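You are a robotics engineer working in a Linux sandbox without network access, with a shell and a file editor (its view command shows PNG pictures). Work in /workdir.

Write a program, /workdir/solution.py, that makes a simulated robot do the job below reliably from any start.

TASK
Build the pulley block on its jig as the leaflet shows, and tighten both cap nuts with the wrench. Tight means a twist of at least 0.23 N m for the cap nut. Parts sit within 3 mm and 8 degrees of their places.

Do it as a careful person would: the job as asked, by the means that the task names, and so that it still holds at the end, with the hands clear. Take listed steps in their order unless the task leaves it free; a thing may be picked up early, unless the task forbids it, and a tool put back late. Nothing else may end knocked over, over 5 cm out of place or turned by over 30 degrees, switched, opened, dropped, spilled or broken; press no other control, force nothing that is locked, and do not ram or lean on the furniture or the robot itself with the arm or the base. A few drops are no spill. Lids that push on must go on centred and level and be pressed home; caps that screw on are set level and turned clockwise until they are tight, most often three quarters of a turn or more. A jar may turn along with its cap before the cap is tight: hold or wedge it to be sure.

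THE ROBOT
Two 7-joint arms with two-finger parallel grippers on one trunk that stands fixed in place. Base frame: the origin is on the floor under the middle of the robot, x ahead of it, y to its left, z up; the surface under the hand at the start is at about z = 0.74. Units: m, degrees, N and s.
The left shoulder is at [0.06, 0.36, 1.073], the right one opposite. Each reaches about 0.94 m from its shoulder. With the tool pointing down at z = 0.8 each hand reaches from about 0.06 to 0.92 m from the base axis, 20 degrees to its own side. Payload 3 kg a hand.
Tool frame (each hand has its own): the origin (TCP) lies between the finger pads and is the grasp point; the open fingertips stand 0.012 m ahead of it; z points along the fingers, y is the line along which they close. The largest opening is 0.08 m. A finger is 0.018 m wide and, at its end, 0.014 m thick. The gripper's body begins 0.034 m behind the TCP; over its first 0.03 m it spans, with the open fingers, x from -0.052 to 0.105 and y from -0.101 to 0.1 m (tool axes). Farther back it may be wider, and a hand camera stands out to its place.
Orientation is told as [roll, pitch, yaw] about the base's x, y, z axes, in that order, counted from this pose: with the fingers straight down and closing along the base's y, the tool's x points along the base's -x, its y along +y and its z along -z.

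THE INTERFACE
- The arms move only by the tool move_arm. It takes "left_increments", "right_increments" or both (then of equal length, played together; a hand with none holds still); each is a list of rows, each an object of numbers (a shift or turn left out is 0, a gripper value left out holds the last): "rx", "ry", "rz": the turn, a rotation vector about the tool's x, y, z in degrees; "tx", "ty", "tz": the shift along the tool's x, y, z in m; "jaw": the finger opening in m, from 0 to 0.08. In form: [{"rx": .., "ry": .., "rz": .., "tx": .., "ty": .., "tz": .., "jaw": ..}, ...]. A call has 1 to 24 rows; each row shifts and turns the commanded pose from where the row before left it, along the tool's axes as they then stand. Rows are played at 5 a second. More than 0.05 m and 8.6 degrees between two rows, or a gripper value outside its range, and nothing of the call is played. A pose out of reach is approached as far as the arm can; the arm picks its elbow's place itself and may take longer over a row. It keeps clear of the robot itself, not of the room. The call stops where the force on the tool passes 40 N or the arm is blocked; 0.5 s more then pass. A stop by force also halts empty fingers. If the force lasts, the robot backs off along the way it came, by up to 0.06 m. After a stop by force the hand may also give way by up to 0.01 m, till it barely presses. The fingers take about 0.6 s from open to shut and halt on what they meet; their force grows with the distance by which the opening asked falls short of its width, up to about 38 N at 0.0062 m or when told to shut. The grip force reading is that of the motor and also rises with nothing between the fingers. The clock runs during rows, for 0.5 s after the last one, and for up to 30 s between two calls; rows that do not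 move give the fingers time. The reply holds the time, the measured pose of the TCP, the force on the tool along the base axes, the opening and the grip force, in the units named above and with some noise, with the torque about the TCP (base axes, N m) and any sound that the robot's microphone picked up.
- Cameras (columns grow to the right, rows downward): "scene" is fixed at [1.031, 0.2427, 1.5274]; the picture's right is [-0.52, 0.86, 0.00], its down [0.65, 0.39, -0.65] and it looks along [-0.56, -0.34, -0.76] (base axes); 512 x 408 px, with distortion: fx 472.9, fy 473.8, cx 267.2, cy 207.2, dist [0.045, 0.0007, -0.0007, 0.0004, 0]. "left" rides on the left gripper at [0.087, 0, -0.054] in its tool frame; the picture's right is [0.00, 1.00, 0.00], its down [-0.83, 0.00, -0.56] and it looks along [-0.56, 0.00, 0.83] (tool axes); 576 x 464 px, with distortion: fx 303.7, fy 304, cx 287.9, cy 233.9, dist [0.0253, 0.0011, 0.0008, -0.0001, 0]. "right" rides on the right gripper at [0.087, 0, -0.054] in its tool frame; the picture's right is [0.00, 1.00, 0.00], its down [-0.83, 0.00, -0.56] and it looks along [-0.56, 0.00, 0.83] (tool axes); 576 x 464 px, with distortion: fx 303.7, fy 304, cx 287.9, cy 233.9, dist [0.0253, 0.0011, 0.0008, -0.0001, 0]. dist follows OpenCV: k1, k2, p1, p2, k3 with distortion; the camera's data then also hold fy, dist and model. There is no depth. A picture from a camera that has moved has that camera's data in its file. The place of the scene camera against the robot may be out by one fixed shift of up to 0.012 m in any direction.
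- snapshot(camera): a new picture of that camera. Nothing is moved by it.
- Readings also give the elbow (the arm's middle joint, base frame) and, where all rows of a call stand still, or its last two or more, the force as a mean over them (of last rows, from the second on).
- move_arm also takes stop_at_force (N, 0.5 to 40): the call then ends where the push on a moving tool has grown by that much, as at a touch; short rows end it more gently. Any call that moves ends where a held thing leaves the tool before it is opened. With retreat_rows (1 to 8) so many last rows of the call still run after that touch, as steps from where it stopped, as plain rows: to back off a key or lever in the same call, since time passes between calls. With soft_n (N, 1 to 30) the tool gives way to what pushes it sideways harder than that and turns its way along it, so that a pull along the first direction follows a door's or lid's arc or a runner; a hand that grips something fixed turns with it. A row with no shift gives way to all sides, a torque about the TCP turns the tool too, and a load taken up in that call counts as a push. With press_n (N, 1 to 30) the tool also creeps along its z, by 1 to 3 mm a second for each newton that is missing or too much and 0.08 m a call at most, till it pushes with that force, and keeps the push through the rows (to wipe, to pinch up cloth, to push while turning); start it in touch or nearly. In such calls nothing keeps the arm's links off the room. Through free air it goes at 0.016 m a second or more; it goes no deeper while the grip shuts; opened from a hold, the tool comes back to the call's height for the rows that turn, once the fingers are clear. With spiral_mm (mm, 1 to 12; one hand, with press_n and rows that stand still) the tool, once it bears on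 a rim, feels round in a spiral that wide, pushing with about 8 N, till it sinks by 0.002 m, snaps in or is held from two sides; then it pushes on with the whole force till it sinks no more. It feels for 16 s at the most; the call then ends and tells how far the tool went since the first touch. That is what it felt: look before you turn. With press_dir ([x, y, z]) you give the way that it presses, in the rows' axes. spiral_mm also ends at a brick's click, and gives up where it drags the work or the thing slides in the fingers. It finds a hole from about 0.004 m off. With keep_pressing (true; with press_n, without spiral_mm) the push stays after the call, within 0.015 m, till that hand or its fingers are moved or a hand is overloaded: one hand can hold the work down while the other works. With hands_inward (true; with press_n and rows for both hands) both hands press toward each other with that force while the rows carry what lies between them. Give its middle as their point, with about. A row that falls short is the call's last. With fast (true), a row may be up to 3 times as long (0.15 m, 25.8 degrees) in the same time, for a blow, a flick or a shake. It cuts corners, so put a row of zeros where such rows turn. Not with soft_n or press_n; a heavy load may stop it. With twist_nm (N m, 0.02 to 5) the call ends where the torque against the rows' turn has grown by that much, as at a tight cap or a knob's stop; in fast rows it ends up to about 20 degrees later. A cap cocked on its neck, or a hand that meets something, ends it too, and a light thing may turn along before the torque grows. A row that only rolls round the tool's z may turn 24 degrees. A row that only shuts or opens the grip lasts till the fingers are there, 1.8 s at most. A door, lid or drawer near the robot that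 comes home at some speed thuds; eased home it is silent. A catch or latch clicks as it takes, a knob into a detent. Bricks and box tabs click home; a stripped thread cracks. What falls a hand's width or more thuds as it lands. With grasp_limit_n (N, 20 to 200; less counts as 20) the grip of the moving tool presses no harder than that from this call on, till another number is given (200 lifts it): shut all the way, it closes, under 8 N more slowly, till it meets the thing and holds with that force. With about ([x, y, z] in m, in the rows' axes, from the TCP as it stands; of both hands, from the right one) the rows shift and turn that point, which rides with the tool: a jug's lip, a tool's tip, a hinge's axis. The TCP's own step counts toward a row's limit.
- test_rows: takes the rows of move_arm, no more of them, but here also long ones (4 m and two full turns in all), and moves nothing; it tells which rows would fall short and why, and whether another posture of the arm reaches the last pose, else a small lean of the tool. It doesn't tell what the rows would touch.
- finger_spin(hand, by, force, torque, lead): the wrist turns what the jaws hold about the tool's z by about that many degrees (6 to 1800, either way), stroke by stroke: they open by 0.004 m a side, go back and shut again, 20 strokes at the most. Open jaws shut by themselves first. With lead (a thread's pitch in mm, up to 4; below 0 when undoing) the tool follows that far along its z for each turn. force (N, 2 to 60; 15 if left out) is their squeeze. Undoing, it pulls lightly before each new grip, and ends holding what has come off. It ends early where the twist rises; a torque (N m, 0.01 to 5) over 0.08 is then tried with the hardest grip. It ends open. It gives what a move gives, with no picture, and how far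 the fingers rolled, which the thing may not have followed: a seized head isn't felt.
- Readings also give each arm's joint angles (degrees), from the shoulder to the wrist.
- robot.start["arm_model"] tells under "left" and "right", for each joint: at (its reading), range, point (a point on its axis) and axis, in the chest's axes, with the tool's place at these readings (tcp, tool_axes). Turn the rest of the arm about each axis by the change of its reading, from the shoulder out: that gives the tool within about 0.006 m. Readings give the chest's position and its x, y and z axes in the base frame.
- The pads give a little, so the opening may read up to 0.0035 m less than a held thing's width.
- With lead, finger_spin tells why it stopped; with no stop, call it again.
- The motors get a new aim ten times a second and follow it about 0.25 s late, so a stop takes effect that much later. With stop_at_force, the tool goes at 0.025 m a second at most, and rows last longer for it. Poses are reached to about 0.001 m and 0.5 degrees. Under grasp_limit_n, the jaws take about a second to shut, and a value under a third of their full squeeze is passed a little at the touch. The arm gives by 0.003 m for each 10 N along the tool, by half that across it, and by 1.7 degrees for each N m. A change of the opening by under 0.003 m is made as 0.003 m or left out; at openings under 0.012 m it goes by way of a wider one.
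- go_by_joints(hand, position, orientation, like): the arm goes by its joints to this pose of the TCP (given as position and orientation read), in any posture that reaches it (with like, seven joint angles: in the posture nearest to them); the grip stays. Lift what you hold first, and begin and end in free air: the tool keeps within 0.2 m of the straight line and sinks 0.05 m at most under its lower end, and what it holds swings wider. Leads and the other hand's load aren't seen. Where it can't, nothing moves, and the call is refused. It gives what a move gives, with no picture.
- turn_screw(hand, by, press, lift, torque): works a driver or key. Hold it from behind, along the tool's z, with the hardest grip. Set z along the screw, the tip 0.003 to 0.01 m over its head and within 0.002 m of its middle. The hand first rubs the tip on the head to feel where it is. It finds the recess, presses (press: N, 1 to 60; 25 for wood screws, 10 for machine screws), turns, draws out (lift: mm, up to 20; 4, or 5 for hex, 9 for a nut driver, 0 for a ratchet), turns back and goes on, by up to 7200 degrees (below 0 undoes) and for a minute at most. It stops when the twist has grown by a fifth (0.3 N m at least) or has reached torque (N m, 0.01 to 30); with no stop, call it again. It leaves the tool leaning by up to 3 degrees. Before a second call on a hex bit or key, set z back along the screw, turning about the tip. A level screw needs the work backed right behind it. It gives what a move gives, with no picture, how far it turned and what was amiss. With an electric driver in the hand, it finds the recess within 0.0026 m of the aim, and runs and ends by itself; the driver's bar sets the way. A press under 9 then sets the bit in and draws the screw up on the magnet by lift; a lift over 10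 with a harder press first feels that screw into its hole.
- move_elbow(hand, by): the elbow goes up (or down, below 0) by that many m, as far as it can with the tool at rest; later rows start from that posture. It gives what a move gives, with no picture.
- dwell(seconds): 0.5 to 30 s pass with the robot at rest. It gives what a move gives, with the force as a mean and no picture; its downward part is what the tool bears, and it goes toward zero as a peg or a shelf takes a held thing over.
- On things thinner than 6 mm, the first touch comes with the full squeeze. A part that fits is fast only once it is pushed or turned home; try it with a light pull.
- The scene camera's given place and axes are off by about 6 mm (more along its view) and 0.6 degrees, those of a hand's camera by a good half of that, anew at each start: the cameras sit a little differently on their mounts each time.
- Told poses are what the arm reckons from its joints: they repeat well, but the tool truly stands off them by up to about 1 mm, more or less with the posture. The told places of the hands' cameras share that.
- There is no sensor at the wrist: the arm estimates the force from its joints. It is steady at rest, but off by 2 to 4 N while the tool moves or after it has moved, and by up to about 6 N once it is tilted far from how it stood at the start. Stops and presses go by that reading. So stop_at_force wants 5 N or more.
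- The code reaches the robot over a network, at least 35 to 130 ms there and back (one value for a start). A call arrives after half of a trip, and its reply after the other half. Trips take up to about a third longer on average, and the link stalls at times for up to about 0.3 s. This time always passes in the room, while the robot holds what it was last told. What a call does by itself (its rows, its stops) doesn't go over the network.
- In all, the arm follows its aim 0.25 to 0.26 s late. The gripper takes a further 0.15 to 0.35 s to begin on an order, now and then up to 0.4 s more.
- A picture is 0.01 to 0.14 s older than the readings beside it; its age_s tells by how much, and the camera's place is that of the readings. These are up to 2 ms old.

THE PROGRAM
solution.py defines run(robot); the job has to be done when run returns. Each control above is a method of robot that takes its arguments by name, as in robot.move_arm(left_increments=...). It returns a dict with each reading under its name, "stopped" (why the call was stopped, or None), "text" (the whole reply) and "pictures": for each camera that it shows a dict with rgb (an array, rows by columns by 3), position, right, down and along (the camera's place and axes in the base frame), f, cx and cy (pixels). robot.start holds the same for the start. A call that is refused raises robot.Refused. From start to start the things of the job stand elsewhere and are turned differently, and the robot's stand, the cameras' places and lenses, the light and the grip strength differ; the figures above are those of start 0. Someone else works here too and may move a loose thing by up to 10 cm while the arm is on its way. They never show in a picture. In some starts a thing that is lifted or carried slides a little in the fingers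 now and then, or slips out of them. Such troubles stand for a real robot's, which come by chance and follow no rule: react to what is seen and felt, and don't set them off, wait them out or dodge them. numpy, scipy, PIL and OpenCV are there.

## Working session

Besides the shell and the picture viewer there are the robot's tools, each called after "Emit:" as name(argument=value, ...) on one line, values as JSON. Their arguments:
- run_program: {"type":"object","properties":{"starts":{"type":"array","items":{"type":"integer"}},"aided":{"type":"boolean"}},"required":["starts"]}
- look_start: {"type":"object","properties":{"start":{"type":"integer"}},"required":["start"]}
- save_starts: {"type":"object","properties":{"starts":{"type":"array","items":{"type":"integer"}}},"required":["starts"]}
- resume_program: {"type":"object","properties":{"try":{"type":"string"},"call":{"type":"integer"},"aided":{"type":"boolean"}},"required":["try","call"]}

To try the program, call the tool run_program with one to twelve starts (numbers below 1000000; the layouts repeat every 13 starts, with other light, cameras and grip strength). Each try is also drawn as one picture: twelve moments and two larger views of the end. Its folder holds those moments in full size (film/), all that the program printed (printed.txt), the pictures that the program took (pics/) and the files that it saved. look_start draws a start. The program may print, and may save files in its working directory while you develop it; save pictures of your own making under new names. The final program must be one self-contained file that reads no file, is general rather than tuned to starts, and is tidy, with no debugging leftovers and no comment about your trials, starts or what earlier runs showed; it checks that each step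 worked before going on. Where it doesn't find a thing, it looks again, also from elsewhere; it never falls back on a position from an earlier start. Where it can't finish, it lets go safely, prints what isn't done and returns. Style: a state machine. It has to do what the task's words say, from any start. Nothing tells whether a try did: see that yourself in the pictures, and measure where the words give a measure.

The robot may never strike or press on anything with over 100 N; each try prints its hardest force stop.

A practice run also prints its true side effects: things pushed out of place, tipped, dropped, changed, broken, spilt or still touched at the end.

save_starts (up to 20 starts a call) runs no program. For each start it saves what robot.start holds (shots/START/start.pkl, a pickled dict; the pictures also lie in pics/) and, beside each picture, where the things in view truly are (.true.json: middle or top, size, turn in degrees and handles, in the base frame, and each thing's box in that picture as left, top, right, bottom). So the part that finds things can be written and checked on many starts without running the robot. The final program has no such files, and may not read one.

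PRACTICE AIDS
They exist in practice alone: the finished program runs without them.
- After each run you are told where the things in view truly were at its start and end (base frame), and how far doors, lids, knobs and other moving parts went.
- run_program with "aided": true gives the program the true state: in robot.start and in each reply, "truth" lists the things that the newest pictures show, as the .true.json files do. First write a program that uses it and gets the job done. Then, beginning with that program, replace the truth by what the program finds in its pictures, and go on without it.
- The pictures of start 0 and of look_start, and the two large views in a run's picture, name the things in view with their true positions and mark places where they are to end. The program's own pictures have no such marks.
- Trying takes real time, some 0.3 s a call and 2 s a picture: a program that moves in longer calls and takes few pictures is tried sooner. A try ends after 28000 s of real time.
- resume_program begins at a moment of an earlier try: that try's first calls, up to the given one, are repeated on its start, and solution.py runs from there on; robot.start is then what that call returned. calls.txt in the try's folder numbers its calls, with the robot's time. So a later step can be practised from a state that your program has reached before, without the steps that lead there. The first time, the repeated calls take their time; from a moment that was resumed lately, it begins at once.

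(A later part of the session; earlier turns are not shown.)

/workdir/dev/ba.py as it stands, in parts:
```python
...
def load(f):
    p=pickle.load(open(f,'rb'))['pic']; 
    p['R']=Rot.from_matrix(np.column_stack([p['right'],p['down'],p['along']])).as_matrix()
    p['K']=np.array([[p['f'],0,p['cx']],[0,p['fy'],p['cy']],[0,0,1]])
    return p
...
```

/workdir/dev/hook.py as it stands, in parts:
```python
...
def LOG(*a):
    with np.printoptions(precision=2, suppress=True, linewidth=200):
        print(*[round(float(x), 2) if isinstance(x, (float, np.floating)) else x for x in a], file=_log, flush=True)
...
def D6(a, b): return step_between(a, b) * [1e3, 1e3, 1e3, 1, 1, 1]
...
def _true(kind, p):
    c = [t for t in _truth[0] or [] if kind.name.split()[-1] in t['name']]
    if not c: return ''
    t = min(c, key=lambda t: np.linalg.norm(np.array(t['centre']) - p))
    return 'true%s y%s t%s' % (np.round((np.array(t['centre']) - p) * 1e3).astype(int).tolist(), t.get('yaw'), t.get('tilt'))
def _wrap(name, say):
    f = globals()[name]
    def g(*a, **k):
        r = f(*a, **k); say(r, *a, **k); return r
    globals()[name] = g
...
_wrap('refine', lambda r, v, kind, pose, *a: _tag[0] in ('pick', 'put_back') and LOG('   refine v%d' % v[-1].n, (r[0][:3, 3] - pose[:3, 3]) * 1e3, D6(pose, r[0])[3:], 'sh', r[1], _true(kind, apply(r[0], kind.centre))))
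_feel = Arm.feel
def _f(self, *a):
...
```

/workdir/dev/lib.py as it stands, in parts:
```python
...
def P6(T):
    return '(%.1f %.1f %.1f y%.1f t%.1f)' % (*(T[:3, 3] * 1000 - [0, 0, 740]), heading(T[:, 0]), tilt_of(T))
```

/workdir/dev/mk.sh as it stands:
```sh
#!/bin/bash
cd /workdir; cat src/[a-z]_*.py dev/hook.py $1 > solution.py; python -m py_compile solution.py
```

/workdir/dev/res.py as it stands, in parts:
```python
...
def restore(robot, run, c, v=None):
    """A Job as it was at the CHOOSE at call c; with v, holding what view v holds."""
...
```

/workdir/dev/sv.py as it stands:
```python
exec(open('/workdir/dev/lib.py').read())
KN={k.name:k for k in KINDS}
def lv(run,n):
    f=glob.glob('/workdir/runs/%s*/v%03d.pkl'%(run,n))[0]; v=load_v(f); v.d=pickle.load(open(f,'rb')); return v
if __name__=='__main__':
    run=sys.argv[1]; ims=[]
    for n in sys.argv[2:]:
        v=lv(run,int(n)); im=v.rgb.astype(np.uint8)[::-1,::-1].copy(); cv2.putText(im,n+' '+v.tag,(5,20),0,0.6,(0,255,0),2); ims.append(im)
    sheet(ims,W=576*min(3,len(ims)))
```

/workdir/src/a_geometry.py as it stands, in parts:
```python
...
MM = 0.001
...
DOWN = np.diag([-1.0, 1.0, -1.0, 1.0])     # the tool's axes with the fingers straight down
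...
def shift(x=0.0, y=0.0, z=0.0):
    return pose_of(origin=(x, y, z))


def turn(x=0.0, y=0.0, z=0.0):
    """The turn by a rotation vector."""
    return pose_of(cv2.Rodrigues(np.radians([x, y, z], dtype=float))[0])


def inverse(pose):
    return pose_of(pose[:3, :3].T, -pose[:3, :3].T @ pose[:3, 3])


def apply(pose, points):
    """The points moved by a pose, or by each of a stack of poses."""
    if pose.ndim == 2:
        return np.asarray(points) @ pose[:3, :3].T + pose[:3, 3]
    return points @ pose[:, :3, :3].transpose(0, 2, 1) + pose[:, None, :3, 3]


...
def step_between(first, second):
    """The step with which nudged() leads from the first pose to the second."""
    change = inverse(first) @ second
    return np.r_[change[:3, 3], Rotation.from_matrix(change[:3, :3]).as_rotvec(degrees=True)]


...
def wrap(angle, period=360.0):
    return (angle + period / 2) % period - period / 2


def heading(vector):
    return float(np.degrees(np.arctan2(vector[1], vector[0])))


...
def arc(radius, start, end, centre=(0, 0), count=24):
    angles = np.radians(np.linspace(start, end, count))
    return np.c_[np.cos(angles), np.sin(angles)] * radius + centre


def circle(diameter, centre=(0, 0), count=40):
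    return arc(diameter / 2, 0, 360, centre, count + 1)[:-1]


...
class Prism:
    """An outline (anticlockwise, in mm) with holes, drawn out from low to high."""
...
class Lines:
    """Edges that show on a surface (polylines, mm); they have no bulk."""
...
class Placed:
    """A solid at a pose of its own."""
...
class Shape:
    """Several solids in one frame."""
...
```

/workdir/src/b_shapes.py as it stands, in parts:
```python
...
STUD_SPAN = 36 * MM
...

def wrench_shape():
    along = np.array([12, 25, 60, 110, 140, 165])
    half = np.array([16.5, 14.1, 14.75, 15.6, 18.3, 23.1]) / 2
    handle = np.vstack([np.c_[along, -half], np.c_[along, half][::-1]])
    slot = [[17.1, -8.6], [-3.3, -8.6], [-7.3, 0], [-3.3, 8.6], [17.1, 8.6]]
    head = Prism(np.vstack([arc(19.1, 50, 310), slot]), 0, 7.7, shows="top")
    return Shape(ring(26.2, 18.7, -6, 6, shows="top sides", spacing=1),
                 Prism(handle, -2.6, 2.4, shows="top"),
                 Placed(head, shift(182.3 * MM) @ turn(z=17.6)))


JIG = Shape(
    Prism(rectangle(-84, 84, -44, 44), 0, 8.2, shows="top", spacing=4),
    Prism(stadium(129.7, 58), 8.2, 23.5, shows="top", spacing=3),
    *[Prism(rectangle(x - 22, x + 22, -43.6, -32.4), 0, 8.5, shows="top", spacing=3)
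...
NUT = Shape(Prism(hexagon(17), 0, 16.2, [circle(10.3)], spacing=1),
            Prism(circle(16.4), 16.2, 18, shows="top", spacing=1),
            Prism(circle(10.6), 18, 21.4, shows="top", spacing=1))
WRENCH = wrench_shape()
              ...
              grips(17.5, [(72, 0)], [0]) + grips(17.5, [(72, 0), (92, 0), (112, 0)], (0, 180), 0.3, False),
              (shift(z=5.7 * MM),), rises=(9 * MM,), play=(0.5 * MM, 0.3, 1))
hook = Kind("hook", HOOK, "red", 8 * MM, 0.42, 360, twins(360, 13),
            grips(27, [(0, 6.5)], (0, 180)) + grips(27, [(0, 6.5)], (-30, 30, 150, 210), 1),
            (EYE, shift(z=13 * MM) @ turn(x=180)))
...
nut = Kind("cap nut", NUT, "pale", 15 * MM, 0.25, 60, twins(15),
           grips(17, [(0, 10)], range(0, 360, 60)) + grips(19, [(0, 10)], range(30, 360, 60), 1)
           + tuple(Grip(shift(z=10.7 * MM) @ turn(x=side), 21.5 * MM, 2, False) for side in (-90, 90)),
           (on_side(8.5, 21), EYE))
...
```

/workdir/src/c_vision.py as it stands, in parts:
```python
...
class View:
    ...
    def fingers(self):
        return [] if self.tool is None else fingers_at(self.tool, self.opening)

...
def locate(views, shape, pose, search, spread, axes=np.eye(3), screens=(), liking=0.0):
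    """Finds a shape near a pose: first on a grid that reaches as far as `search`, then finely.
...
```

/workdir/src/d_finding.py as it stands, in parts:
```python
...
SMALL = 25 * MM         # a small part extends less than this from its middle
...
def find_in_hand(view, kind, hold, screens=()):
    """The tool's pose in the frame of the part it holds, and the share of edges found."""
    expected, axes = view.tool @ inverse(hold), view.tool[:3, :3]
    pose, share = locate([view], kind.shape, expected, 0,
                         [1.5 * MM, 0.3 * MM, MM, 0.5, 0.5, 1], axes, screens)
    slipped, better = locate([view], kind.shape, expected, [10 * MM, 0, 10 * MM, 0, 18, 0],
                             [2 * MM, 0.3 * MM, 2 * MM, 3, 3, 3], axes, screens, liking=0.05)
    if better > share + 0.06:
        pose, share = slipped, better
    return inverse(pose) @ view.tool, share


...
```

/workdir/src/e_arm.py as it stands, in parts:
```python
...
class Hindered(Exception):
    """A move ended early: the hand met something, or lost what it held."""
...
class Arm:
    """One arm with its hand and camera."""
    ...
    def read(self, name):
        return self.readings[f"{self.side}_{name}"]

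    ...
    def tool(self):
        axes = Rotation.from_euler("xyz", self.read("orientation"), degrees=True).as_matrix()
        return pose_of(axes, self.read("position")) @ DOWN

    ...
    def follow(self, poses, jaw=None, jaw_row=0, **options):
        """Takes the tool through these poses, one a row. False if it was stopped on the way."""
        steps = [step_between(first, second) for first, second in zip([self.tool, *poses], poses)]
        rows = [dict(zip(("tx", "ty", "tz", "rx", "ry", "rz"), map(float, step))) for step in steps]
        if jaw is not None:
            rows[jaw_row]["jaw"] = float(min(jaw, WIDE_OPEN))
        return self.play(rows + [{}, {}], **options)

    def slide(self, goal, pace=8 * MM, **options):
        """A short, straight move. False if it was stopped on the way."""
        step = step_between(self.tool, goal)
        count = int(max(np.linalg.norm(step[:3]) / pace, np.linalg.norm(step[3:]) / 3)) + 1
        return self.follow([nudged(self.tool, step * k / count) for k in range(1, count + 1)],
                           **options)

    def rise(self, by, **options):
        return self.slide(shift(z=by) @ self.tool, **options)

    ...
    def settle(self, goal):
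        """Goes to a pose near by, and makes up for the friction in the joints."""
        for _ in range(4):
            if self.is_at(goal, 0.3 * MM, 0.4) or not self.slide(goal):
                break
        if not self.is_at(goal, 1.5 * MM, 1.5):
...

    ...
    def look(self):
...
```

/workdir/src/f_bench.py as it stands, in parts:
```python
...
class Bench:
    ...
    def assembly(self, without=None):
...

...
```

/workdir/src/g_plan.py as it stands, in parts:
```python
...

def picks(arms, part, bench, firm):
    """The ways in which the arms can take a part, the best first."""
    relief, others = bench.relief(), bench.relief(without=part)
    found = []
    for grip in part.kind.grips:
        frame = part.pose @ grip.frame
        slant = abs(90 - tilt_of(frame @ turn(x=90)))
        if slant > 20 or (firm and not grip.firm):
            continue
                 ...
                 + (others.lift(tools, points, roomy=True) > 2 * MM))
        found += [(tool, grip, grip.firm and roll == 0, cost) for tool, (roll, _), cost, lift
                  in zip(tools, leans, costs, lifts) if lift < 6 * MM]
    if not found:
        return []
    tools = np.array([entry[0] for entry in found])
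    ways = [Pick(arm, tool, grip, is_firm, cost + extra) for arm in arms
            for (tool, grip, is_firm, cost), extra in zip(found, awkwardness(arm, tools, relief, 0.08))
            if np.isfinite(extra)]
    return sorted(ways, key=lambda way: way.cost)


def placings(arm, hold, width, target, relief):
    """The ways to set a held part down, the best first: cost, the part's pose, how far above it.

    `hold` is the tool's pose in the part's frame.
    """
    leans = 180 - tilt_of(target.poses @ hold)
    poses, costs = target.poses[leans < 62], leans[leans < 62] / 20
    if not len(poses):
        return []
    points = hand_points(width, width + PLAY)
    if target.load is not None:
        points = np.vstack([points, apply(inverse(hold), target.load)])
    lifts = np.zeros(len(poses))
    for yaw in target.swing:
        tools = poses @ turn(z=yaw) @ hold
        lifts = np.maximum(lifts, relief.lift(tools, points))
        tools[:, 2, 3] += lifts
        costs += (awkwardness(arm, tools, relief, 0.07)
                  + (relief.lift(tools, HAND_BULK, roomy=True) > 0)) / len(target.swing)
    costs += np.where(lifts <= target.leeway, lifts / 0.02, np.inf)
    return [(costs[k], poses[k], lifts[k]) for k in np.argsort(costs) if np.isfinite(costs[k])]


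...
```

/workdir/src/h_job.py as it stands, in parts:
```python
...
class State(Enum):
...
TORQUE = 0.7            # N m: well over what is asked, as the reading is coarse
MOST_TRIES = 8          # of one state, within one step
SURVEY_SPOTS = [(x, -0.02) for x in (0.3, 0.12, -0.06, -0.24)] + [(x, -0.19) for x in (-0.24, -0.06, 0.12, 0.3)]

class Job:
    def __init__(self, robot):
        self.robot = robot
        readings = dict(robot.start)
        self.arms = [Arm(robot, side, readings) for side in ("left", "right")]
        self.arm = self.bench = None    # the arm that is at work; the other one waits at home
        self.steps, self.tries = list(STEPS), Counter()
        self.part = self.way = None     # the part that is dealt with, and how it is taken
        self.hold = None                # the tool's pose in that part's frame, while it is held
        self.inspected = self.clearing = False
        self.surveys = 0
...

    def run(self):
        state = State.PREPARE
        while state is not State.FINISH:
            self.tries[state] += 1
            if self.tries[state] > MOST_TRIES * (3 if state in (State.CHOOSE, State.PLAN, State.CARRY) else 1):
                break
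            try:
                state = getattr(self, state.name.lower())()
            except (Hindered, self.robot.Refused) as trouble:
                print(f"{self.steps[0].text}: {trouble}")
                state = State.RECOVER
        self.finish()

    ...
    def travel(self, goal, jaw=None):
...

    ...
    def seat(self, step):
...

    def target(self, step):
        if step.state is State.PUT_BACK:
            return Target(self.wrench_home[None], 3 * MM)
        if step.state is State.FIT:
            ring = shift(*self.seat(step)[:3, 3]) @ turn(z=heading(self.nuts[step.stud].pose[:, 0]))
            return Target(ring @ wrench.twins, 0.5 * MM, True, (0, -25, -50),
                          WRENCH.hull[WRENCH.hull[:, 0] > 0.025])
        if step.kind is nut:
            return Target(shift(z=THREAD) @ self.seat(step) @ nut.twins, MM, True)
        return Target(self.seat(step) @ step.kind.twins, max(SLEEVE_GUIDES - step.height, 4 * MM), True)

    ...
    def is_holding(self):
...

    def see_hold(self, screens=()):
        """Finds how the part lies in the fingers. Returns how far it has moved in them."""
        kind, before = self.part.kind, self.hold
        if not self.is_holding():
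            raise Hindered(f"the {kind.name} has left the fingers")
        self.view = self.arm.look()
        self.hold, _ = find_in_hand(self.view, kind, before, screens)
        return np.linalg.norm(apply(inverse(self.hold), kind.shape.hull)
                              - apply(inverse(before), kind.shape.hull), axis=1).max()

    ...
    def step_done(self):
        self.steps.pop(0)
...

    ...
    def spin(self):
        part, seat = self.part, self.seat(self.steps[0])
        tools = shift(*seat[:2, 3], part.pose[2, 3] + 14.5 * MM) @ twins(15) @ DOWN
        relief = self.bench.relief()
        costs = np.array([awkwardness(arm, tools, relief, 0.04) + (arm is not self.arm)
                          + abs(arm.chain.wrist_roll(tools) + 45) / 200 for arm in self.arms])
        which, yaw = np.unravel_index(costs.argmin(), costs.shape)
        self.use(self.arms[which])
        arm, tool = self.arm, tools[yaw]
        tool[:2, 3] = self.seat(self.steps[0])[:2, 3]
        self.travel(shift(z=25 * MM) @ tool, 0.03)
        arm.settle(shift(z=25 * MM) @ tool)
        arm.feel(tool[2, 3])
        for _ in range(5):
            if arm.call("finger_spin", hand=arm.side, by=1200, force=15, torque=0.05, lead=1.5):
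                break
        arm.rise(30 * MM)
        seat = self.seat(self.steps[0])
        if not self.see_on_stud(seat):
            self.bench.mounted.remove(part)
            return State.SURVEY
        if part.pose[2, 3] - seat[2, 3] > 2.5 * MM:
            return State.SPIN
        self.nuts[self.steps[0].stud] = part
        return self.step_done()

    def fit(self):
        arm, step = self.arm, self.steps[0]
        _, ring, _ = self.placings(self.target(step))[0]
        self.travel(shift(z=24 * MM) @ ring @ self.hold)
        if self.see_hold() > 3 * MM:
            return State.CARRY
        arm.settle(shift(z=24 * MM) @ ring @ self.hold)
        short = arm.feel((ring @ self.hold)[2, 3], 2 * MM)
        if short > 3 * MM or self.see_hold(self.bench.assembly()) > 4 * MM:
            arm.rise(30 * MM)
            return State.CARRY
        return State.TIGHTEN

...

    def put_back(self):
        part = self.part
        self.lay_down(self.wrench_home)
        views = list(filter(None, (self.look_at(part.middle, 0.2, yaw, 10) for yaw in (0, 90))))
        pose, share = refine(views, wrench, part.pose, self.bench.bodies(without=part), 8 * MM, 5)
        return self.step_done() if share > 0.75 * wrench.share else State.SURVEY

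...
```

View /tmp/b.png

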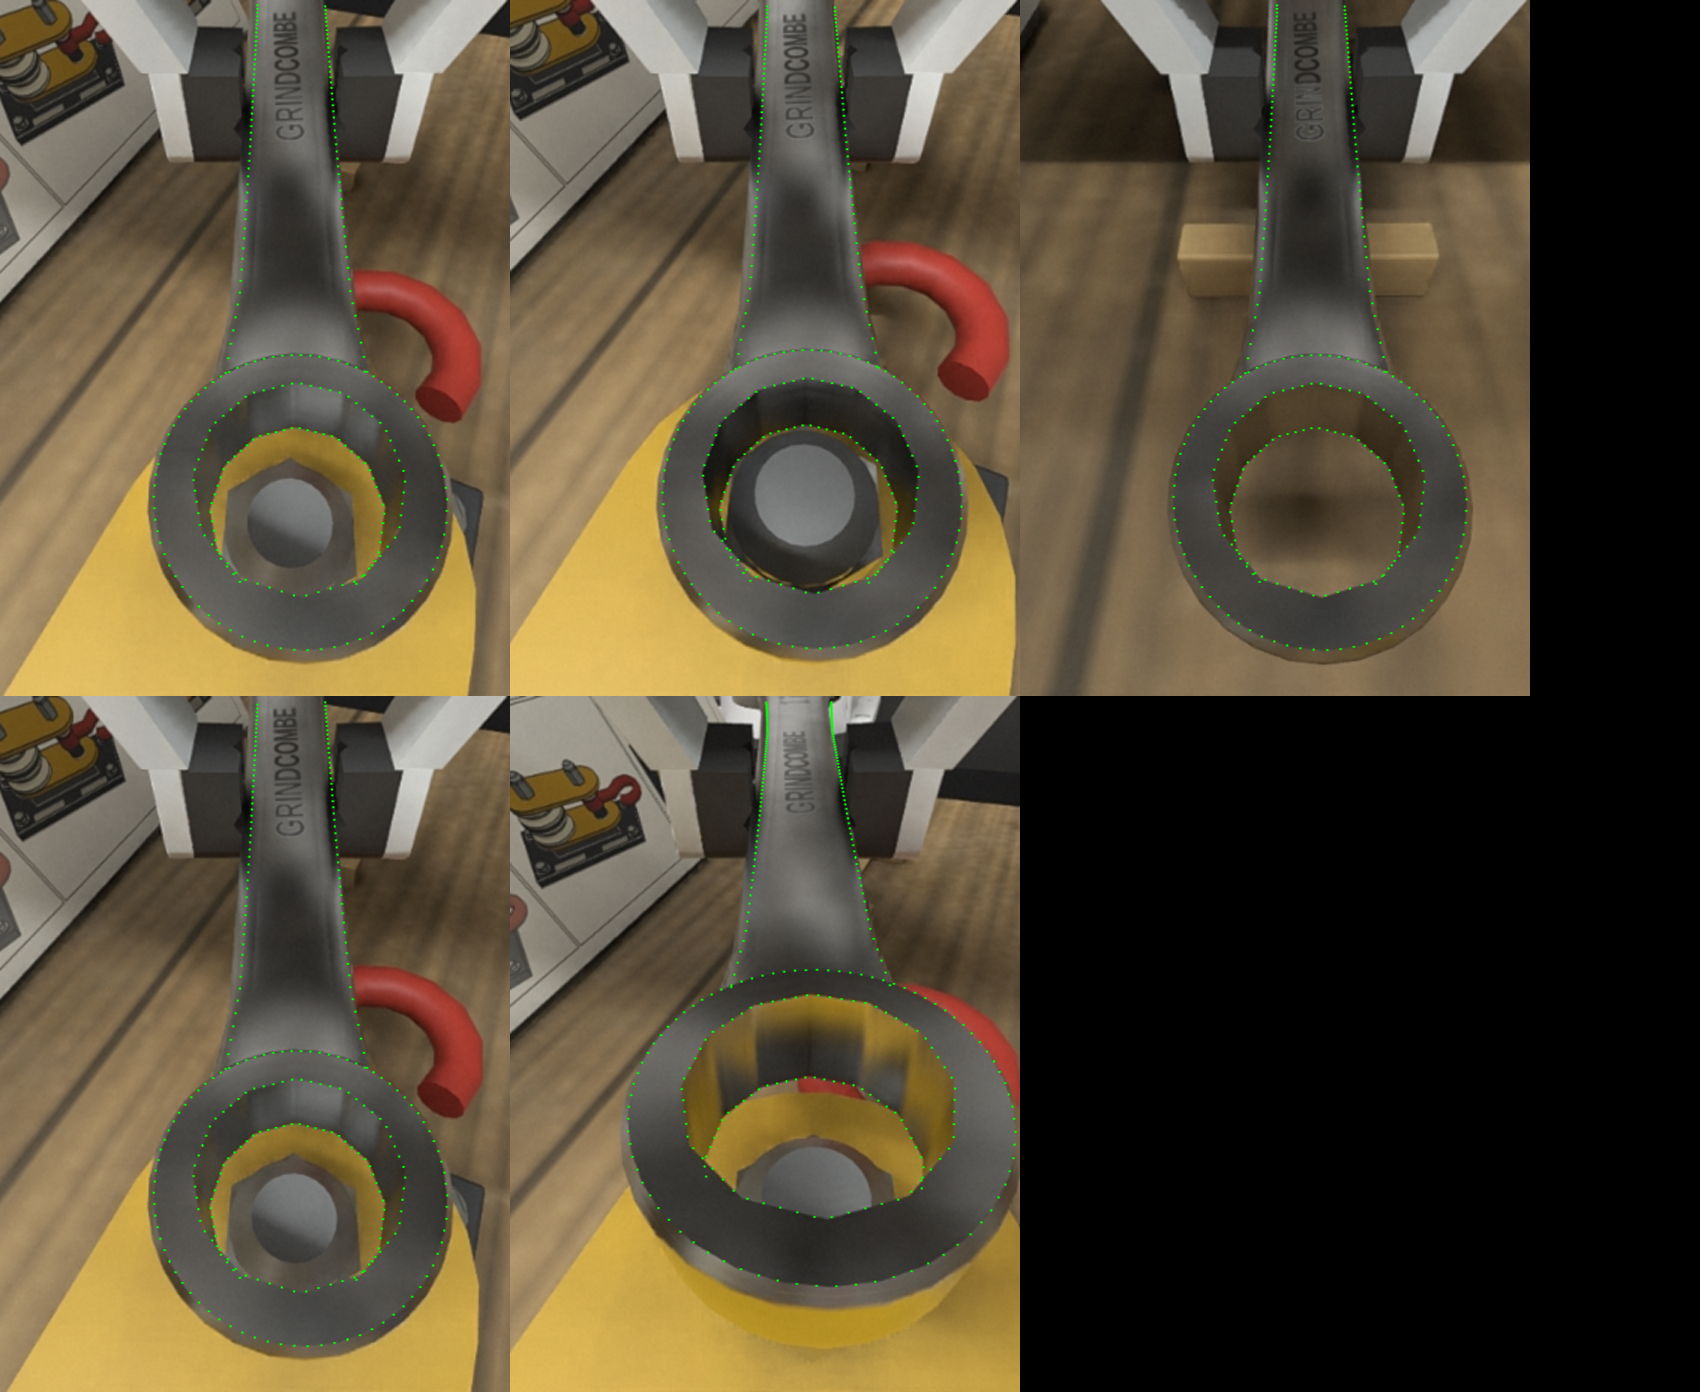

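```bash
cd /workdir && python - <<'E'
s=open('src/b_shapes.py').read()
old=s[s.index('def wrench_shape'):s.index('JIG = Shape(')]
new='''def wrench_shape():
    along = np.array([12, 25, 40, 60, 110, 140, 165])
    half = np.array([16.2, 14.15, 14.15, 14.4, 15.6, 18.3, 23.1]) / 2
    handle = np.vstack([np.c_[along, -half], np.c_[along, half][::-1]])
    slot = [[17.1, -8.6], [-3.3, -8.6], [-7.3, 0], [-3.3, 8.6], [17.1, 8.6]]
    head = Prism(np.vstack([arc(19.1, 50, 310), slot]), 0, 7.7, shows="top")
    socket = arc(19.35 / 2, 0, 360, count=13)
    return Shape(Prism(circle(26.2), -5.1, 6, [socket[:-1]], shows="top", spacing=1),
                 Lines(np.c_[socket, np.full(13, -5.1)]),
                 Prism(handle, -2.6, 2.5, shows="top"),
                 Placed(head, shift(182.3 * MM) @ turn(z=17.6)))


'''
s=s.replace(old,new).replace('rises=(9 * MM,), play=(0.5 * MM, 0.3, 1))','rises=(9 * MM,), play=(0.5 * MM, 1, 1))')
open('src/b_shapes.py','w').write(s)
s=open('src/d_finding.py').read()
s=s.replace('''    pose, share = locate([view], kind.shape, expected, 0,
                         [1.5 * MM, 0.3 * MM, MM, 0.5, 0.5, 1], axes, screens)''','''    tilts = 0.5 if kind.reach < SMALL else 1.5
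    pose, share = locate([view], kind.shape, expected, 0,
                         [1.5 * MM, 0.3 * MM, MM, tilts, tilts, 1], axes, screens)''')
open('src/d_finding.py','w').write(s)
E
cat > /tmp/a.py <<'E'
exec(open('/workdir/dev/sv.py').read().split("if __name__")[0])
for run,n in [('017',k) for k in (0,1,2,3,5,13,17)]+[('015',k) for k in range(138,148)]:
    v=lv(run,n); d=v.d; hold,sh=find_in_hand(v,wrench,d['hold'],[(KN[a].shape,b) for a,b in d['mounted']]); W=v.tool@inverse(hold)
    P=apply(inverse(v.camera)@W,WRENCH.hull)
    print(run,n,P6(W),'%.2f'%sh,step_between(DOWN@turn(z=0),turn(z=180)@hold)[3:].round(1),'dist %.0f depth %.0f'%(np.linalg.norm(P,axis=1).min()*1e3,P[:,2].min()*1e3),[(t['yaw'],t['tilt']) for t in v.truth if 'wrench' in t['name']])
E
python /tmp/a.py; grep "hand v" runs/015_start1/log.txt | head -36 | sed 's/.*sh \([0-9.]*\) w \([0-9.]*\).*/\1@\2/' | tr '\n' ' '
```

```text
017 0 (603.7 -129.7 97.1 y-157.8 t1.6) 0.60 [ -0.   -2.9 179.2] dist 41 depth 34 [(-157.0, 2)]
017 1 (604.3 -129.7 87.8 y-157.8 t1.4) 0.68 [  1.   -2.7 179.3] dist 40 depth 33 [(-156.0, 2)]
017 2 (603.9 -130.0 83.6 y-157.8 t1.5) 0.67 [  3.1  -2.7 179.4] dist 38 depth 32 [(-157.0, 2)]
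017 3 (604.4 -129.9 78.2 y-157.7 t0.3) 0.68 [  3.3  -2.9 179.4] dist 38 depth 32 [(-156.0, 0)]
017 5 (604.2 -130.2 73.2 y-157.6 t0.4) 0.64 [  3.7  -2.9 179.2] dist 37 depth 31 [(-156.0, 1)]
017 13 (604.3 -129.9 72.6 y-145.6 t0.2) 0.62 [  4.   -3.4 179.1] dist 37 depth 31 [(-144.0, 1)]
017 17 (604.1 -130.3 72.6 y-169.8 t0.1) 0.65 [  3.9  -3.3 179.1] dist 37 depth 32 [(-169.0, 0)]
015 138 (478.2 -190.7 26.0 y178.9 t1.8) 0.67 [  0.1  -2.8 179.3] dist 41 depth 34 [(-180.0, 2)]
015 139 (604.1 -130.2 96.9 y-157.8 t1.5) 0.59 [ -0.   -2.8 179.2] dist 41 depth 34 [(-157.0, 2)]
015 140 (603.2 -130.5 84.7 y-157.3 t9.9) 0.66 [ 15.3  -2.2 178.9] dist 26 depth 23 [(-156.0, 10)]
015 141 (603.6 -131.1 96.2 y-157.7 t0.1) 0.74 [ 14.7  -2.  178.8] dist 27 depth 23 [(-156.0, 0)]
015 142 (604.5 -130.3 84.2 y-157.2 t9.8) 0.33 [ 29.8  -4.  177.2] dist 15 depth 14 [(-156.0, 9)]
015 143 (604.0 -130.0 95.7 y-157.4 t0.4) 0.46 [ 31.1  -2.  176.9] dist 14 depth 14 [(-156.0, 2)]
015 144 (605.2 -130.6 74.5 y-157.8 t0.4) 0.13 [ 31.3  -2.2 177. ] dist 14 depth 13 [(-156.0, 7)]
015 145 (594.5 -128.7 112.0 y154.0 t2.7) 0.45 [ 35.   -0.3 175.6] dist 20 depth 16 [(156.0, 5)]
015 146 (677.0 -129.5 95.9 y-4.0 t0.7) 0.50 [ 34.8  -0.  175.6] dist 22 depth 18 [(-2.0, 3)]
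015 147 (675.9 -129.6 73.0 y-3.8 t0.1) 0.07 [ 34.5  -0.4 175.9] dist 21 depth 18 [(-2.0, 20)]
0.49@17.2 0.54@17.2 0.52@16.9 0.78@54.6 0.64@54.3 0.79@54.3 0.72@55.6 0.68@55.6 0.71@55.6 0.73@54.6 0.64@54.6 0.58@54.6 0.43@21.1 0.56@21.1 0.35@21.1 0.5@26.5 0.52@26.5 0.43@26.5 0.49@20.3 0.61@20.3 0.51@20.3 0.5@20.3 0.82@57.7 0.78@57.7 0.76@57.7 0.58@18.7 0.6@18.7 0.57@18.7 0.61@18.7 0.68@18.7 0.63@18.7 0.61@16.9 0.5@16.9 0.57@16.9 0.62@16.9 0.37@16.9 
```

```bash
cd /workdir && python - <<'E'
s=open('src/g_plan.py').read()
s=s.replace('''def picks(arms, part, bench, firm):''','''def camera_gap(arm, kind, hold):
    """How near a held part comes to the hand's camera, which shows nothing that is too near."""
    return np.linalg.norm(kind.shape.hull - (hold @ arm.mount)[:3, 3], axis=1).min()


def picks(arms, part, bench, firm):''')
s=s.replace('''            if np.isfinite(extra)]
    return sorted(ways''','''            if np.isfinite(extra) and camera_gap(arm, part.kind, inverse(part.pose) @ tool) > 0.032]
    return sorted(ways''')
open('src/g_plan.py','w').write(s)

s=open('src/h_job.py').read()
old=s[s.index('    def see_hold('):s.index('    def placings(')]
new='''    def see_hold(self, screens=(), view=None):
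        """Finds how the part lies in the fingers. Returns how far it has moved in them."""
        kind, before = self.part.kind, self.hold
        if not self.is_holding():
            raise Hindered(f"the {kind.name} has left the fingers")
        hold, share = find_in_hand(view or self.arm.look(), kind, before, screens)
        if share < 0.25 or camera_gap(self.arm, kind, hold) < 0.024:
            self.way.firm = False
            return np.inf
        self.hold = hold
        return np.linalg.norm(apply(inverse(hold), kind.shape.hull)
                              - apply(inverse(before), kind.shape.hull), axis=1).max()

'''
s=s.replace(old,new)
old=s[s.index('    def fit(self)'):s.index('    def put_back(')]
new='''    def ring_height(self):
        """How far the wrench's ring is seen above its place on the nut; inf if it is not over it."""
        self.see_hold(self.bench.assembly())
        miss = (self.arm.tool @ inverse(self.hold) - self.seat(self.steps[0]))[:3, 3]
        return miss[2] if self.way.firm and np.linalg.norm(miss[:2]) < 1.5 * MM else np.inf

    def fit(self):
        arm, step = self.arm, self.steps[0]
        part, ring = self.nuts[step.stud], self.placings(self.target(step))[0][1]
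        self.travel(shift(z=22 * MM) @ ring @ self.hold)
        view = arm.look()
        if self.see_hold(view=view) > 3 * MM:
            return State.CARRY
        pose = find_through_ring(view, part.pose, view.tool @ inverse(self.hold))
        miss = wrap(heading(pose[:, 0]) - heading(ring[:, 0]), 60)
        part.pose = part.pose @ turn(z=wrap(heading(pose[:, 0]) - heading(part.pose[:, 0])))
        if abs(miss) > 6:
            return State.CARRY
        ring = shift(*pose[:2, 3], ring[2, 3]) @ turn(z=heading(ring[:, 0]) + miss)
        arm.settle(shift(z=15 * MM) @ ring @ self.hold)
        if arm.follow([ring @ wiggle @ self.hold for wiggle in WIGGLES]) and self.ring_height() < 12 * MM:
            arm.slide(ring @ self.hold, pace=1.2 * MM)
            if self.ring_height() < 4 * MM:
                return State.TIGHTEN
        self.lift_wrench()
        return State.CARRY

    def lift_wrench(self):
        self.arm.rise(16 * MM, pace=1.5 * MM)
        self.arm.rise(12 * MM)
        self.see_hold()

    def tighten(self):
        arm, part = self.arm, self.nuts[self.steps[0].stud]
        axis = shift(*(arm.tool @ inverse(self.hold))[:3, 3])

        def twist():
            lever = arm.tool[:3, 3] - axis[:3, 3]
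            return arm.read("ft_torque")[2] + np.cross(lever, arm.read("wrist_force"))[2]

        def swing(angle):
            return arm.slide(axis @ turn(z=angle) @ inverse(axis) @ arm.tool)

        start, first, twists = heading(arm.tool[:, 1]), twist(), [0.0]
        while min(twists[-2:]) < TORQUE and wrap(start - heading(arm.tool[:, 1])) < SWING and swing(-3):
            twists.append(twist() - first)
        tight = min(twists[-2:]) >= TORQUE and self.ring_height() < 5 * MM
        part.pose = part.pose @ turn(z=wrap(heading(arm.tool[:, 1]) - start))
        for _ in range(6):
            if twist() - first < 0.15 or not swing(1.5):
                break
        self.lift_wrench()
        return self.step_done() if tight else State.CARRY

'''
s=s.replace(old,new)
s=s.replace('''MOST_TRIES = 8 ''','''SWING = 48              # degrees: the longest stroke of the wrench
MOST_TRIES = 8 ''')
s=s.replace('''

class Job:''','''
# The ring has hardly any play on a nut. It finds its way while it sinks, rocking to all sides.
WIGGLES = [shift(z=(12.6 - 0.13 * row) * MM) @ turn(z=30 * (row // 2)) @ shift(0.9 * MM * (-1) ** row)
           @ turn(z=2 * np.sin(0.9 * row) - 30 * (row // 2)) for row in range(20)
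           ] + [shift(z=9.5 * MM), shift(z=8.5 * MM)]


class Job:''')
s=s.replace("(0, -25, -50),","(0, -SWING / 2, -SWING),")
open('src/h_job.py','w').write(s)

s=open('src/d_finding.py').read()
s+='''

def find_through_ring(view, pose, wrench_pose):
    """The pose of a nut that sits on its stud at any yaw, from a look through the wrench's ring."""
    return locate([view], NUT, pose, [MM, MM, 0, 0, 0, 30], [MM, MM, 0.2 * MM, 0, 0, 3],
                  screens=[(WRENCH, wrench_pose)], liking=0.1)[0]
'''
open('src/d_finding.py','w').write(s)

s=open('dev/hook.py').read()
s=s.replace('''_feel = Arm.feel''','''_wrap('find_through_ring', lambda r, v, pose, w: LOG('   through v%d' % v.n, D6(pose, r), P6(r), _true(nut, apply(r, nut.centre))))
_rh = Job.ring_height
def _r(self):
    r = _rh(self); LOG('   ring', r * 1e3, P6(self.arm.tool @ inverse(self.hold)), np.array(self.arm.read('wrist_force')), np.array(self.arm.read('ft_torque')), _true(nut, self.seat(self.steps[0])[:3, 3])); return r
Job.ring_height = _r
_feel = Arm.feel''')
open('dev/hook.py','w').write(s)
E
grep -n "72.5" src/h_job.py
cat > dev/x1.py <<'E'
def run(robot):
    j = restore(robot, '015', 456, 139)
    j.run(State.CARRY)
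E
python - <<'E'
s=open('/workdir/src/h_job.py').read()
s=s.replace('''    def run(self):
        state = State.PREPARE
''','''    def run(self, state=State.PREPARE):
''')
open('/workdir/src/h_job.py','w').write(s)
E
bash dev/mk.sh "dev/res.py dev/x1.py"
```

```text
46:    Step("tightening the nut over the hook", wrench, State.FIT, 1, 72.5 * MM),
47:    Step("tightening the nut over the sheaves", wrench, State.FIT, -1, 72.5 * MM),
```

```bash
cd /workdir && python - <<'E'
s=open('/workdir/src/h_job.py').read()
s=s.replace('''        self.nuts[self.steps[0].stud] = part
''','''        part.pose = shift(*seat[:3, 3]) @ turn(z=heading(part.pose[:, 0]))
        self.nuts[self.steps[0].stud] = part
''')
open('/workdir/src/h_job.py','w').write(s)
E
cat > dev/x1.py <<'E'
def run(robot):
    j = restore(robot, '015', 456, 139)
    for k, p in j.nuts.items(): p.pose = shift(*(j.bench.jig @ shift(k * STUD_SPAN, 0, 64.5 * MM))[:3, 3]) @ turn(z=heading(p.pose[:, 0]))
    j.run(State.CARRY)
E
bash dev/mk.sh "dev/res.py dev/x1.py"
```

```text
(no output)
```

Emit:
resume_program(try="015_start1", call=473, aided=true)

```text
start 1: the program ran to its end; ended at 1850 s after 169 calls; force stops 0; side effects: none; picture: runs/018_start1/film.png
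truly, at the start (base frame, m): long axle sleeve middle [0.875, -0.053, 0.758], turned -159.0 degrees; nylon sheave middle [0.749, 0.01, 0.748], turned -25.0 degrees; short collar middle [0.545, -0.227, 0.746], turned 81.0 degrees; nylon sheave middle [0.627, -0.055, 0.748], turned 159.0 degrees; short collar middle [0.675, -0.233, 0.746], turned -40.0 degrees; divider disc middle [0.502, 0.0, 0.748], turned 175.0 degrees; cheek plate middle [0.34, 0.035, 0.752], turned 180.0 degrees; lifting hook middle [0.414, -0.098, 0.747], turned -162.0 degrees; cap nut middle [0.547, 0.092, 0.748], turned -121.0 degrees; cap nut middle [0.572, 0.044, 0.748], turned -176.0 degrees; leaflet middle [0.506, -0.37, 0.873], turned -177.0 degrees; wrench middle [0.385, -0.19, 0.755], turned -180.0 degrees
truly, at the end (base frame, m): nylon sheave middle [0.676, -0.131, 0.792], turned 155.0 degrees; nylon sheave middle [0.676, -0.131, 0.772], turned -24.0 degrees; short collar middle [0.604, -0.13, 0.77], turned 160.0 degrees; divider disc middle [0.676, -0.13, 0.782], turned 40.0 degrees; cheek plate middle [0.64, -0.131, 0.803], turned 0.0 degrees; lifting hook middle [0.566, -0.128, 0.782], turned -179.0 degrees; cap nut middle [0.604, -0.13, 0.815], turned 77.0 degrees; cap nut middle [0.676, -0.13, 0.816], turned 146.0 degrees; leaflet middle [0.506, -0.37, 0.873], turned -177.0 degrees
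tightening the nut over the hook: the wrench has left the fingers
Not done: tightening the nut over the hook
Not done: tightening the nut over the sheaves
Not done: the wrench back in its place
```

```bash
cd /workdir && cut -c1-260 runs/018_start1/log.txt | head -40
```

```text
FIT wrench call 0 t0 v0
   hand v0 [ 1.76 -0.01  0.06] mid [ 0.02 -0.24  0.15] sh 0.6 w 16.9 true[1, -2, -2] y-157.0 t2
   through v0 [ 0.25  0.07  0.02  0.    0.   -1.2 ] (603.8 -130.4 64.5 y-158.9 t0.0) true[0, 0, 0] y111.0 t0
   hand v1 [ 0.25  0.63 -0.27] mid [-0.02  0.1   0.13] sh 0.65 w 16.9 true[0, -2, -1] y-157.0 t1
   ring 9.58 (603.9 -130.2 82.1 y-158.7 t0.7) [ 2.1 -0.4 -1.5] [-0.07 -0.03 -0.02] true[0, 0, 2] y113.0 t0
   hand v2 [ 0.24  0.02 -0.02] mid [-0.01  0.02 -0.14] sh 0.62 w 16.9 true[0, -2, -1] y-157.0 t1
   ring 0.84 (603.8 -130.3 73.3 y-158.6 t0.6) [ 3.2 -0.8  0.2] [ 0.   -0.25 -0.05] true[0, 0, 2] y113.0 t0
TIGHTEN wrench call 10 t1488 v3
   hand v3 [ 0.78  5.54 -0.59] mid [1.34 0.42 7.54] sh 0.41 w 16.9 true[-1, -1, 6] y165.0 t0
   ring 2.14 (604.8 -131.0 74.6 y163.8 t5.5) [ 5.1 -6.4 -4.3] [-0.01 -0.18  0.59] true[0, 0, 2] y78.0 t0
      ! 27 move_arm {} stopped in row 3 (left hand): the held thing left the tool; the commanded pose is now the measured one
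   EXC Hindered('the wrench has left the fingers') 
RECOVER wrench call 27 t1514 v4
SURVEY wrench call 29 t1518 v4
   loose []
SURVEY wrench call 45 t1546 v12
   loose [('ench', 991, -124)]
INSPECT wrench call 61 t1584 v20
   seen v22 []
SURVEY wrench call 69 t1611 v23
   loose []
SURVEY wrench call 85 t1647 v31
   loose []
SURVEY wrench call 101 t1684 v39
   loose []
SURVEY wrench call 118 t1722 v47
   loose []
SURVEY wrench call 134 t1758 v55
   loose []
SURVEY wrench call 150 t1796 v63
   loose []
FINISH wrench call 167 t1834 v71
```

```bash
cd /workdir && python dev/sv.py 018 2 3 ; cp /tmp/b.png /tmp/b1.png; sed -n '470,505p' runs/018_start1/calls.txt | cut -c1-200
```

```text
470 1465.4 s move_arm
471 1467.2 s move_arm
472 1469.0 s move_arm
473 1469.2 s snapshot
474 1473.4 s move_arm
475 1473.5 s snapshot
476 1475.8 s move_arm
477 1477.0 s move_arm
478 1478.3 s move_arm
479 1479.5 s move_arm
480 1485.0 s move_arm
481 1485.1 s snapshot
482 1488.5 s move_arm
483 1488.6 s snapshot
484 1490.8 s move_arm
485 1492.1 s move_arm
486 1493.3 s move_arm
487 1494.5 s move_arm
488 1496.0 s move_arm
489 1497.4 s move_arm
490 1498.8 s move_arm
491 1500.3 s move_arm
492 1501.7 s move_arm
493 1503.1 s move_arm
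494 1504.6 s move_arm
495 1506.0 s move_arm
496 1507.4 s move_arm
497 1507.5 s snapshot
498 1509.9 s move_arm
499 1513.1 s move_arm
500 1514.1 s move_arm
501 1515.8 s move_arm
502 1518.0 s move_arm
503 1521.8 s move_arm
504 1521.9 s snapshot
505 1525.3 s move_arm
```

View /tmp/b1.png

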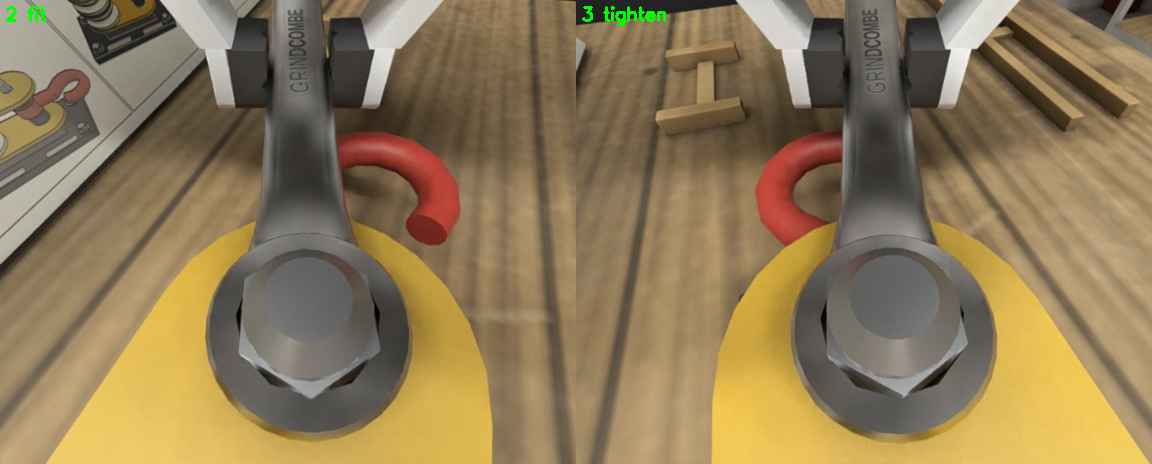

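View /workdir/runs/018_start1/film.png

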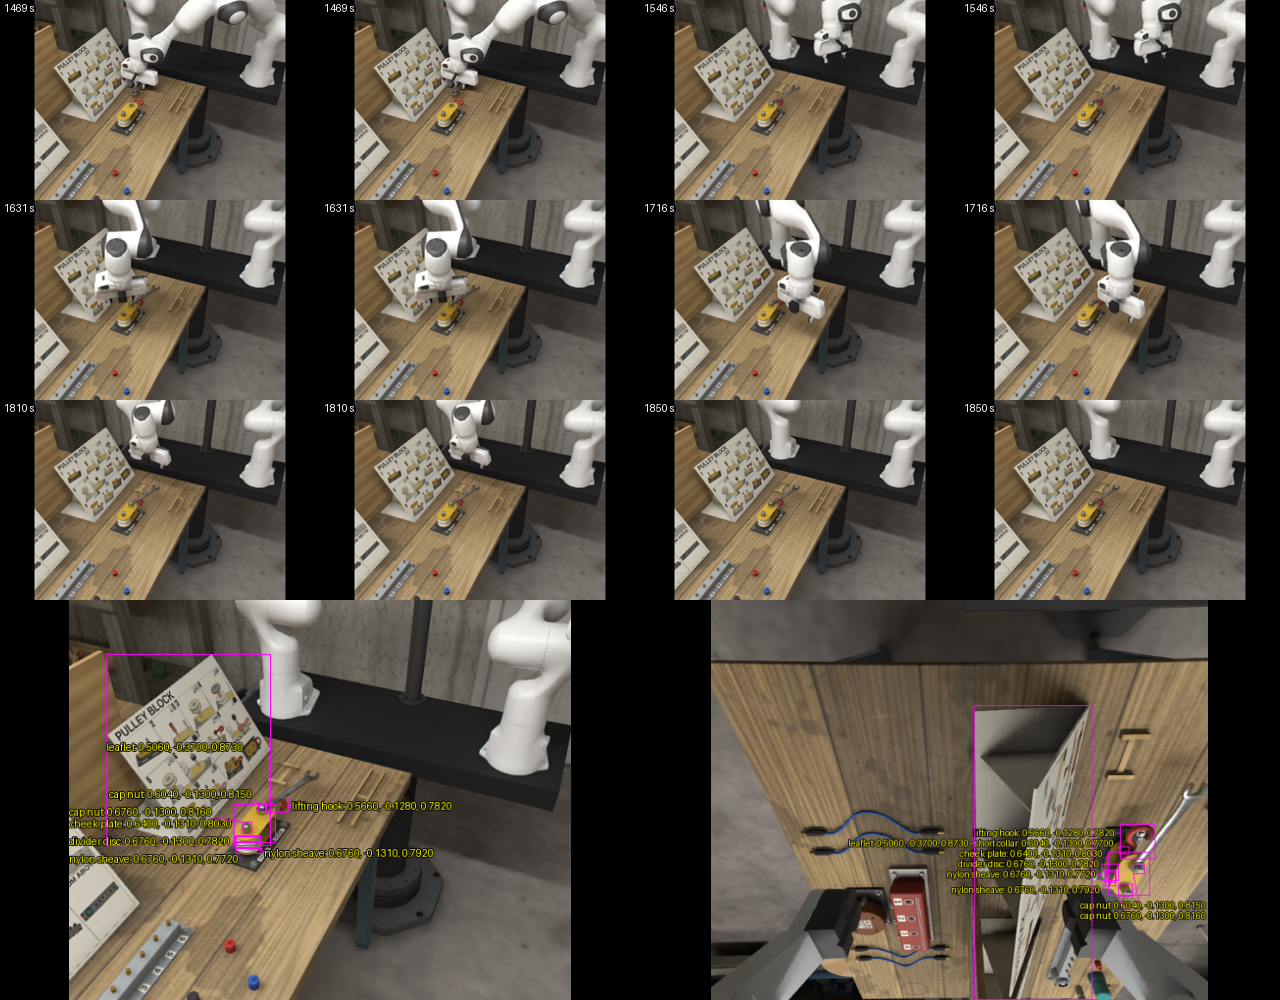

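```bash
cd /workdir && python - <<'E'
s=open('src/d_finding.py').read()
old=s[s.index('    tilts = 0.5 if kind.reach'):s.index('    slipped, better')]
new='''    give, tilts = (0, 0.5) if kind.reach < SMALL else (1, 1.5)
    pose, share = locate([view], kind.shape, expected, [0, give * MM, 0, 0, 0, give * 1.5],
                         [1.5 * MM, 0.3 * MM, MM, tilts, tilts, 1], axes, screens, liking=0.05)
'''
s=s.replace(old,new); open('src/d_finding.py','w').write(s)
E
cat > dev/x1.py <<'E'
def run(robot):
    j = restore(robot, '015', 456, 139); arm = j.arm
    j.hold = _pk.load(open('/workdir/runs/018_start1/v003.pkl', 'rb'))['hold']; h0 = j.hold
    part = j.nuts[1]; part.pose = shift(*(j.bench.jig @ shift(STUD_SPAN, 0, 64.5 * MM))[:3, 3]) @ turn(z=77 + 90)
    axis = shift(*j.seat(j.steps[0])[:3, 3])
    def twist():
        lever = arm.tool[:3, 3] - axis[:3, 3]
        return arm.read("ft_torque")[2] + np.cross(lever, arm.read("wrist_force"))[2]
    def see(tag):
        r = j.ring_height(); LOG('TRY', tag, 'twist', twist(), 'tool', P6(arm.tool), 'flex', D6(inverse(h0), inverse(j.hold)))
    see('start')
    for k in range(5):
        arm.slide(axis @ turn(z=1) @ inverse(axis) @ arm.tool); see(k + 1)
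    arm.slide(axis @ turn(z=-1.5) @ inverse(axis) @ arm.tool); see('mid')
    for n in range(4):
        t = arm.tool
        arm.follow([axis @ shift(z=0.3 * (row + 1) * MM) @ turn(z=30 * (row // 2)) @ shift(0.5 * MM * (-1) ** row) @ turn(z=1.5 * np.sin(np.pi / 3 * (row + 1)) - 30 * (row // 2)) @ inverse(axis) @ t for row in range(12)] + [shift(z=3.9 * MM) @ t])
        see('up')
        if arm.tool[2, 3] - (arm.tool @ inverse(j.hold))[2, 3] > 11 * MM: break
E
bash dev/mk.sh "dev/res.py dev/x1.py"
```

```text
(no output)
```

Emit:
resume_program(try="018_start1", call=497, aided=true)

```text
start 1: the program ran to its end; ended at 1541 s after 21 calls; force stops 0; side effects: pb wrench is still touched; picture: runs/019_start1/film.png
truly, at the start (base frame, m): long axle sleeve middle [0.875, -0.053, 0.758], turned -159.0 degrees; nylon sheave middle [0.749, 0.01, 0.748], turned -25.0 degrees; short collar middle [0.545, -0.227, 0.746], turned 81.0 degrees; nylon sheave middle [0.627, -0.055, 0.748], turned 159.0 degrees; short collar middle [0.675, -0.233, 0.746], turned -40.0 degrees; divider disc middle [0.502, 0.0, 0.748], turned 175.0 degrees; cheek plate middle [0.34, 0.035, 0.752], turned 180.0 degrees; lifting hook middle [0.414, -0.098, 0.747], turned -162.0 degrees; cap nut middle [0.547, 0.092, 0.748], turned -121.0 degrees; cap nut middle [0.572, 0.044, 0.748], turned -176.0 degrees; leaflet middle [0.506, -0.37, 0.873], turned -177.0 degrees; wrench middle [0.385, -0.19, 0.755], turned -180.0 degrees
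truly, at the end (base frame, m): nylon sheave middle [0.676, -0.131, 0.792], turned 155.0 degrees; nylon sheave middle [0.676, -0.131, 0.772], turned -24.0 degrees; short collar middle [0.604, -0.13, 0.77], turned 160.0 degrees; divider disc middle [0.676, -0.13, 0.782], turned 40.0 degrees; cheek plate middle [0.64, -0.131, 0.803], turned 0.0 degrees; lifting hook middle [0.566, -0.128, 0.782], turned -179.0 degrees; cap nut middle [0.604, -0.13, 0.815], turned 78.0 degrees; cap nut middle [0.676, -0.13, 0.816], turned 146.0 degrees; wrench middle [0.512, -0.11, 0.829], turned 167.0 degrees; leaflet middle [0.506, -0.37, 0.873], turned -177.0 degrees; red dripper middle [0.92, -0.03, 0.754], turned 180.0 degrees
```

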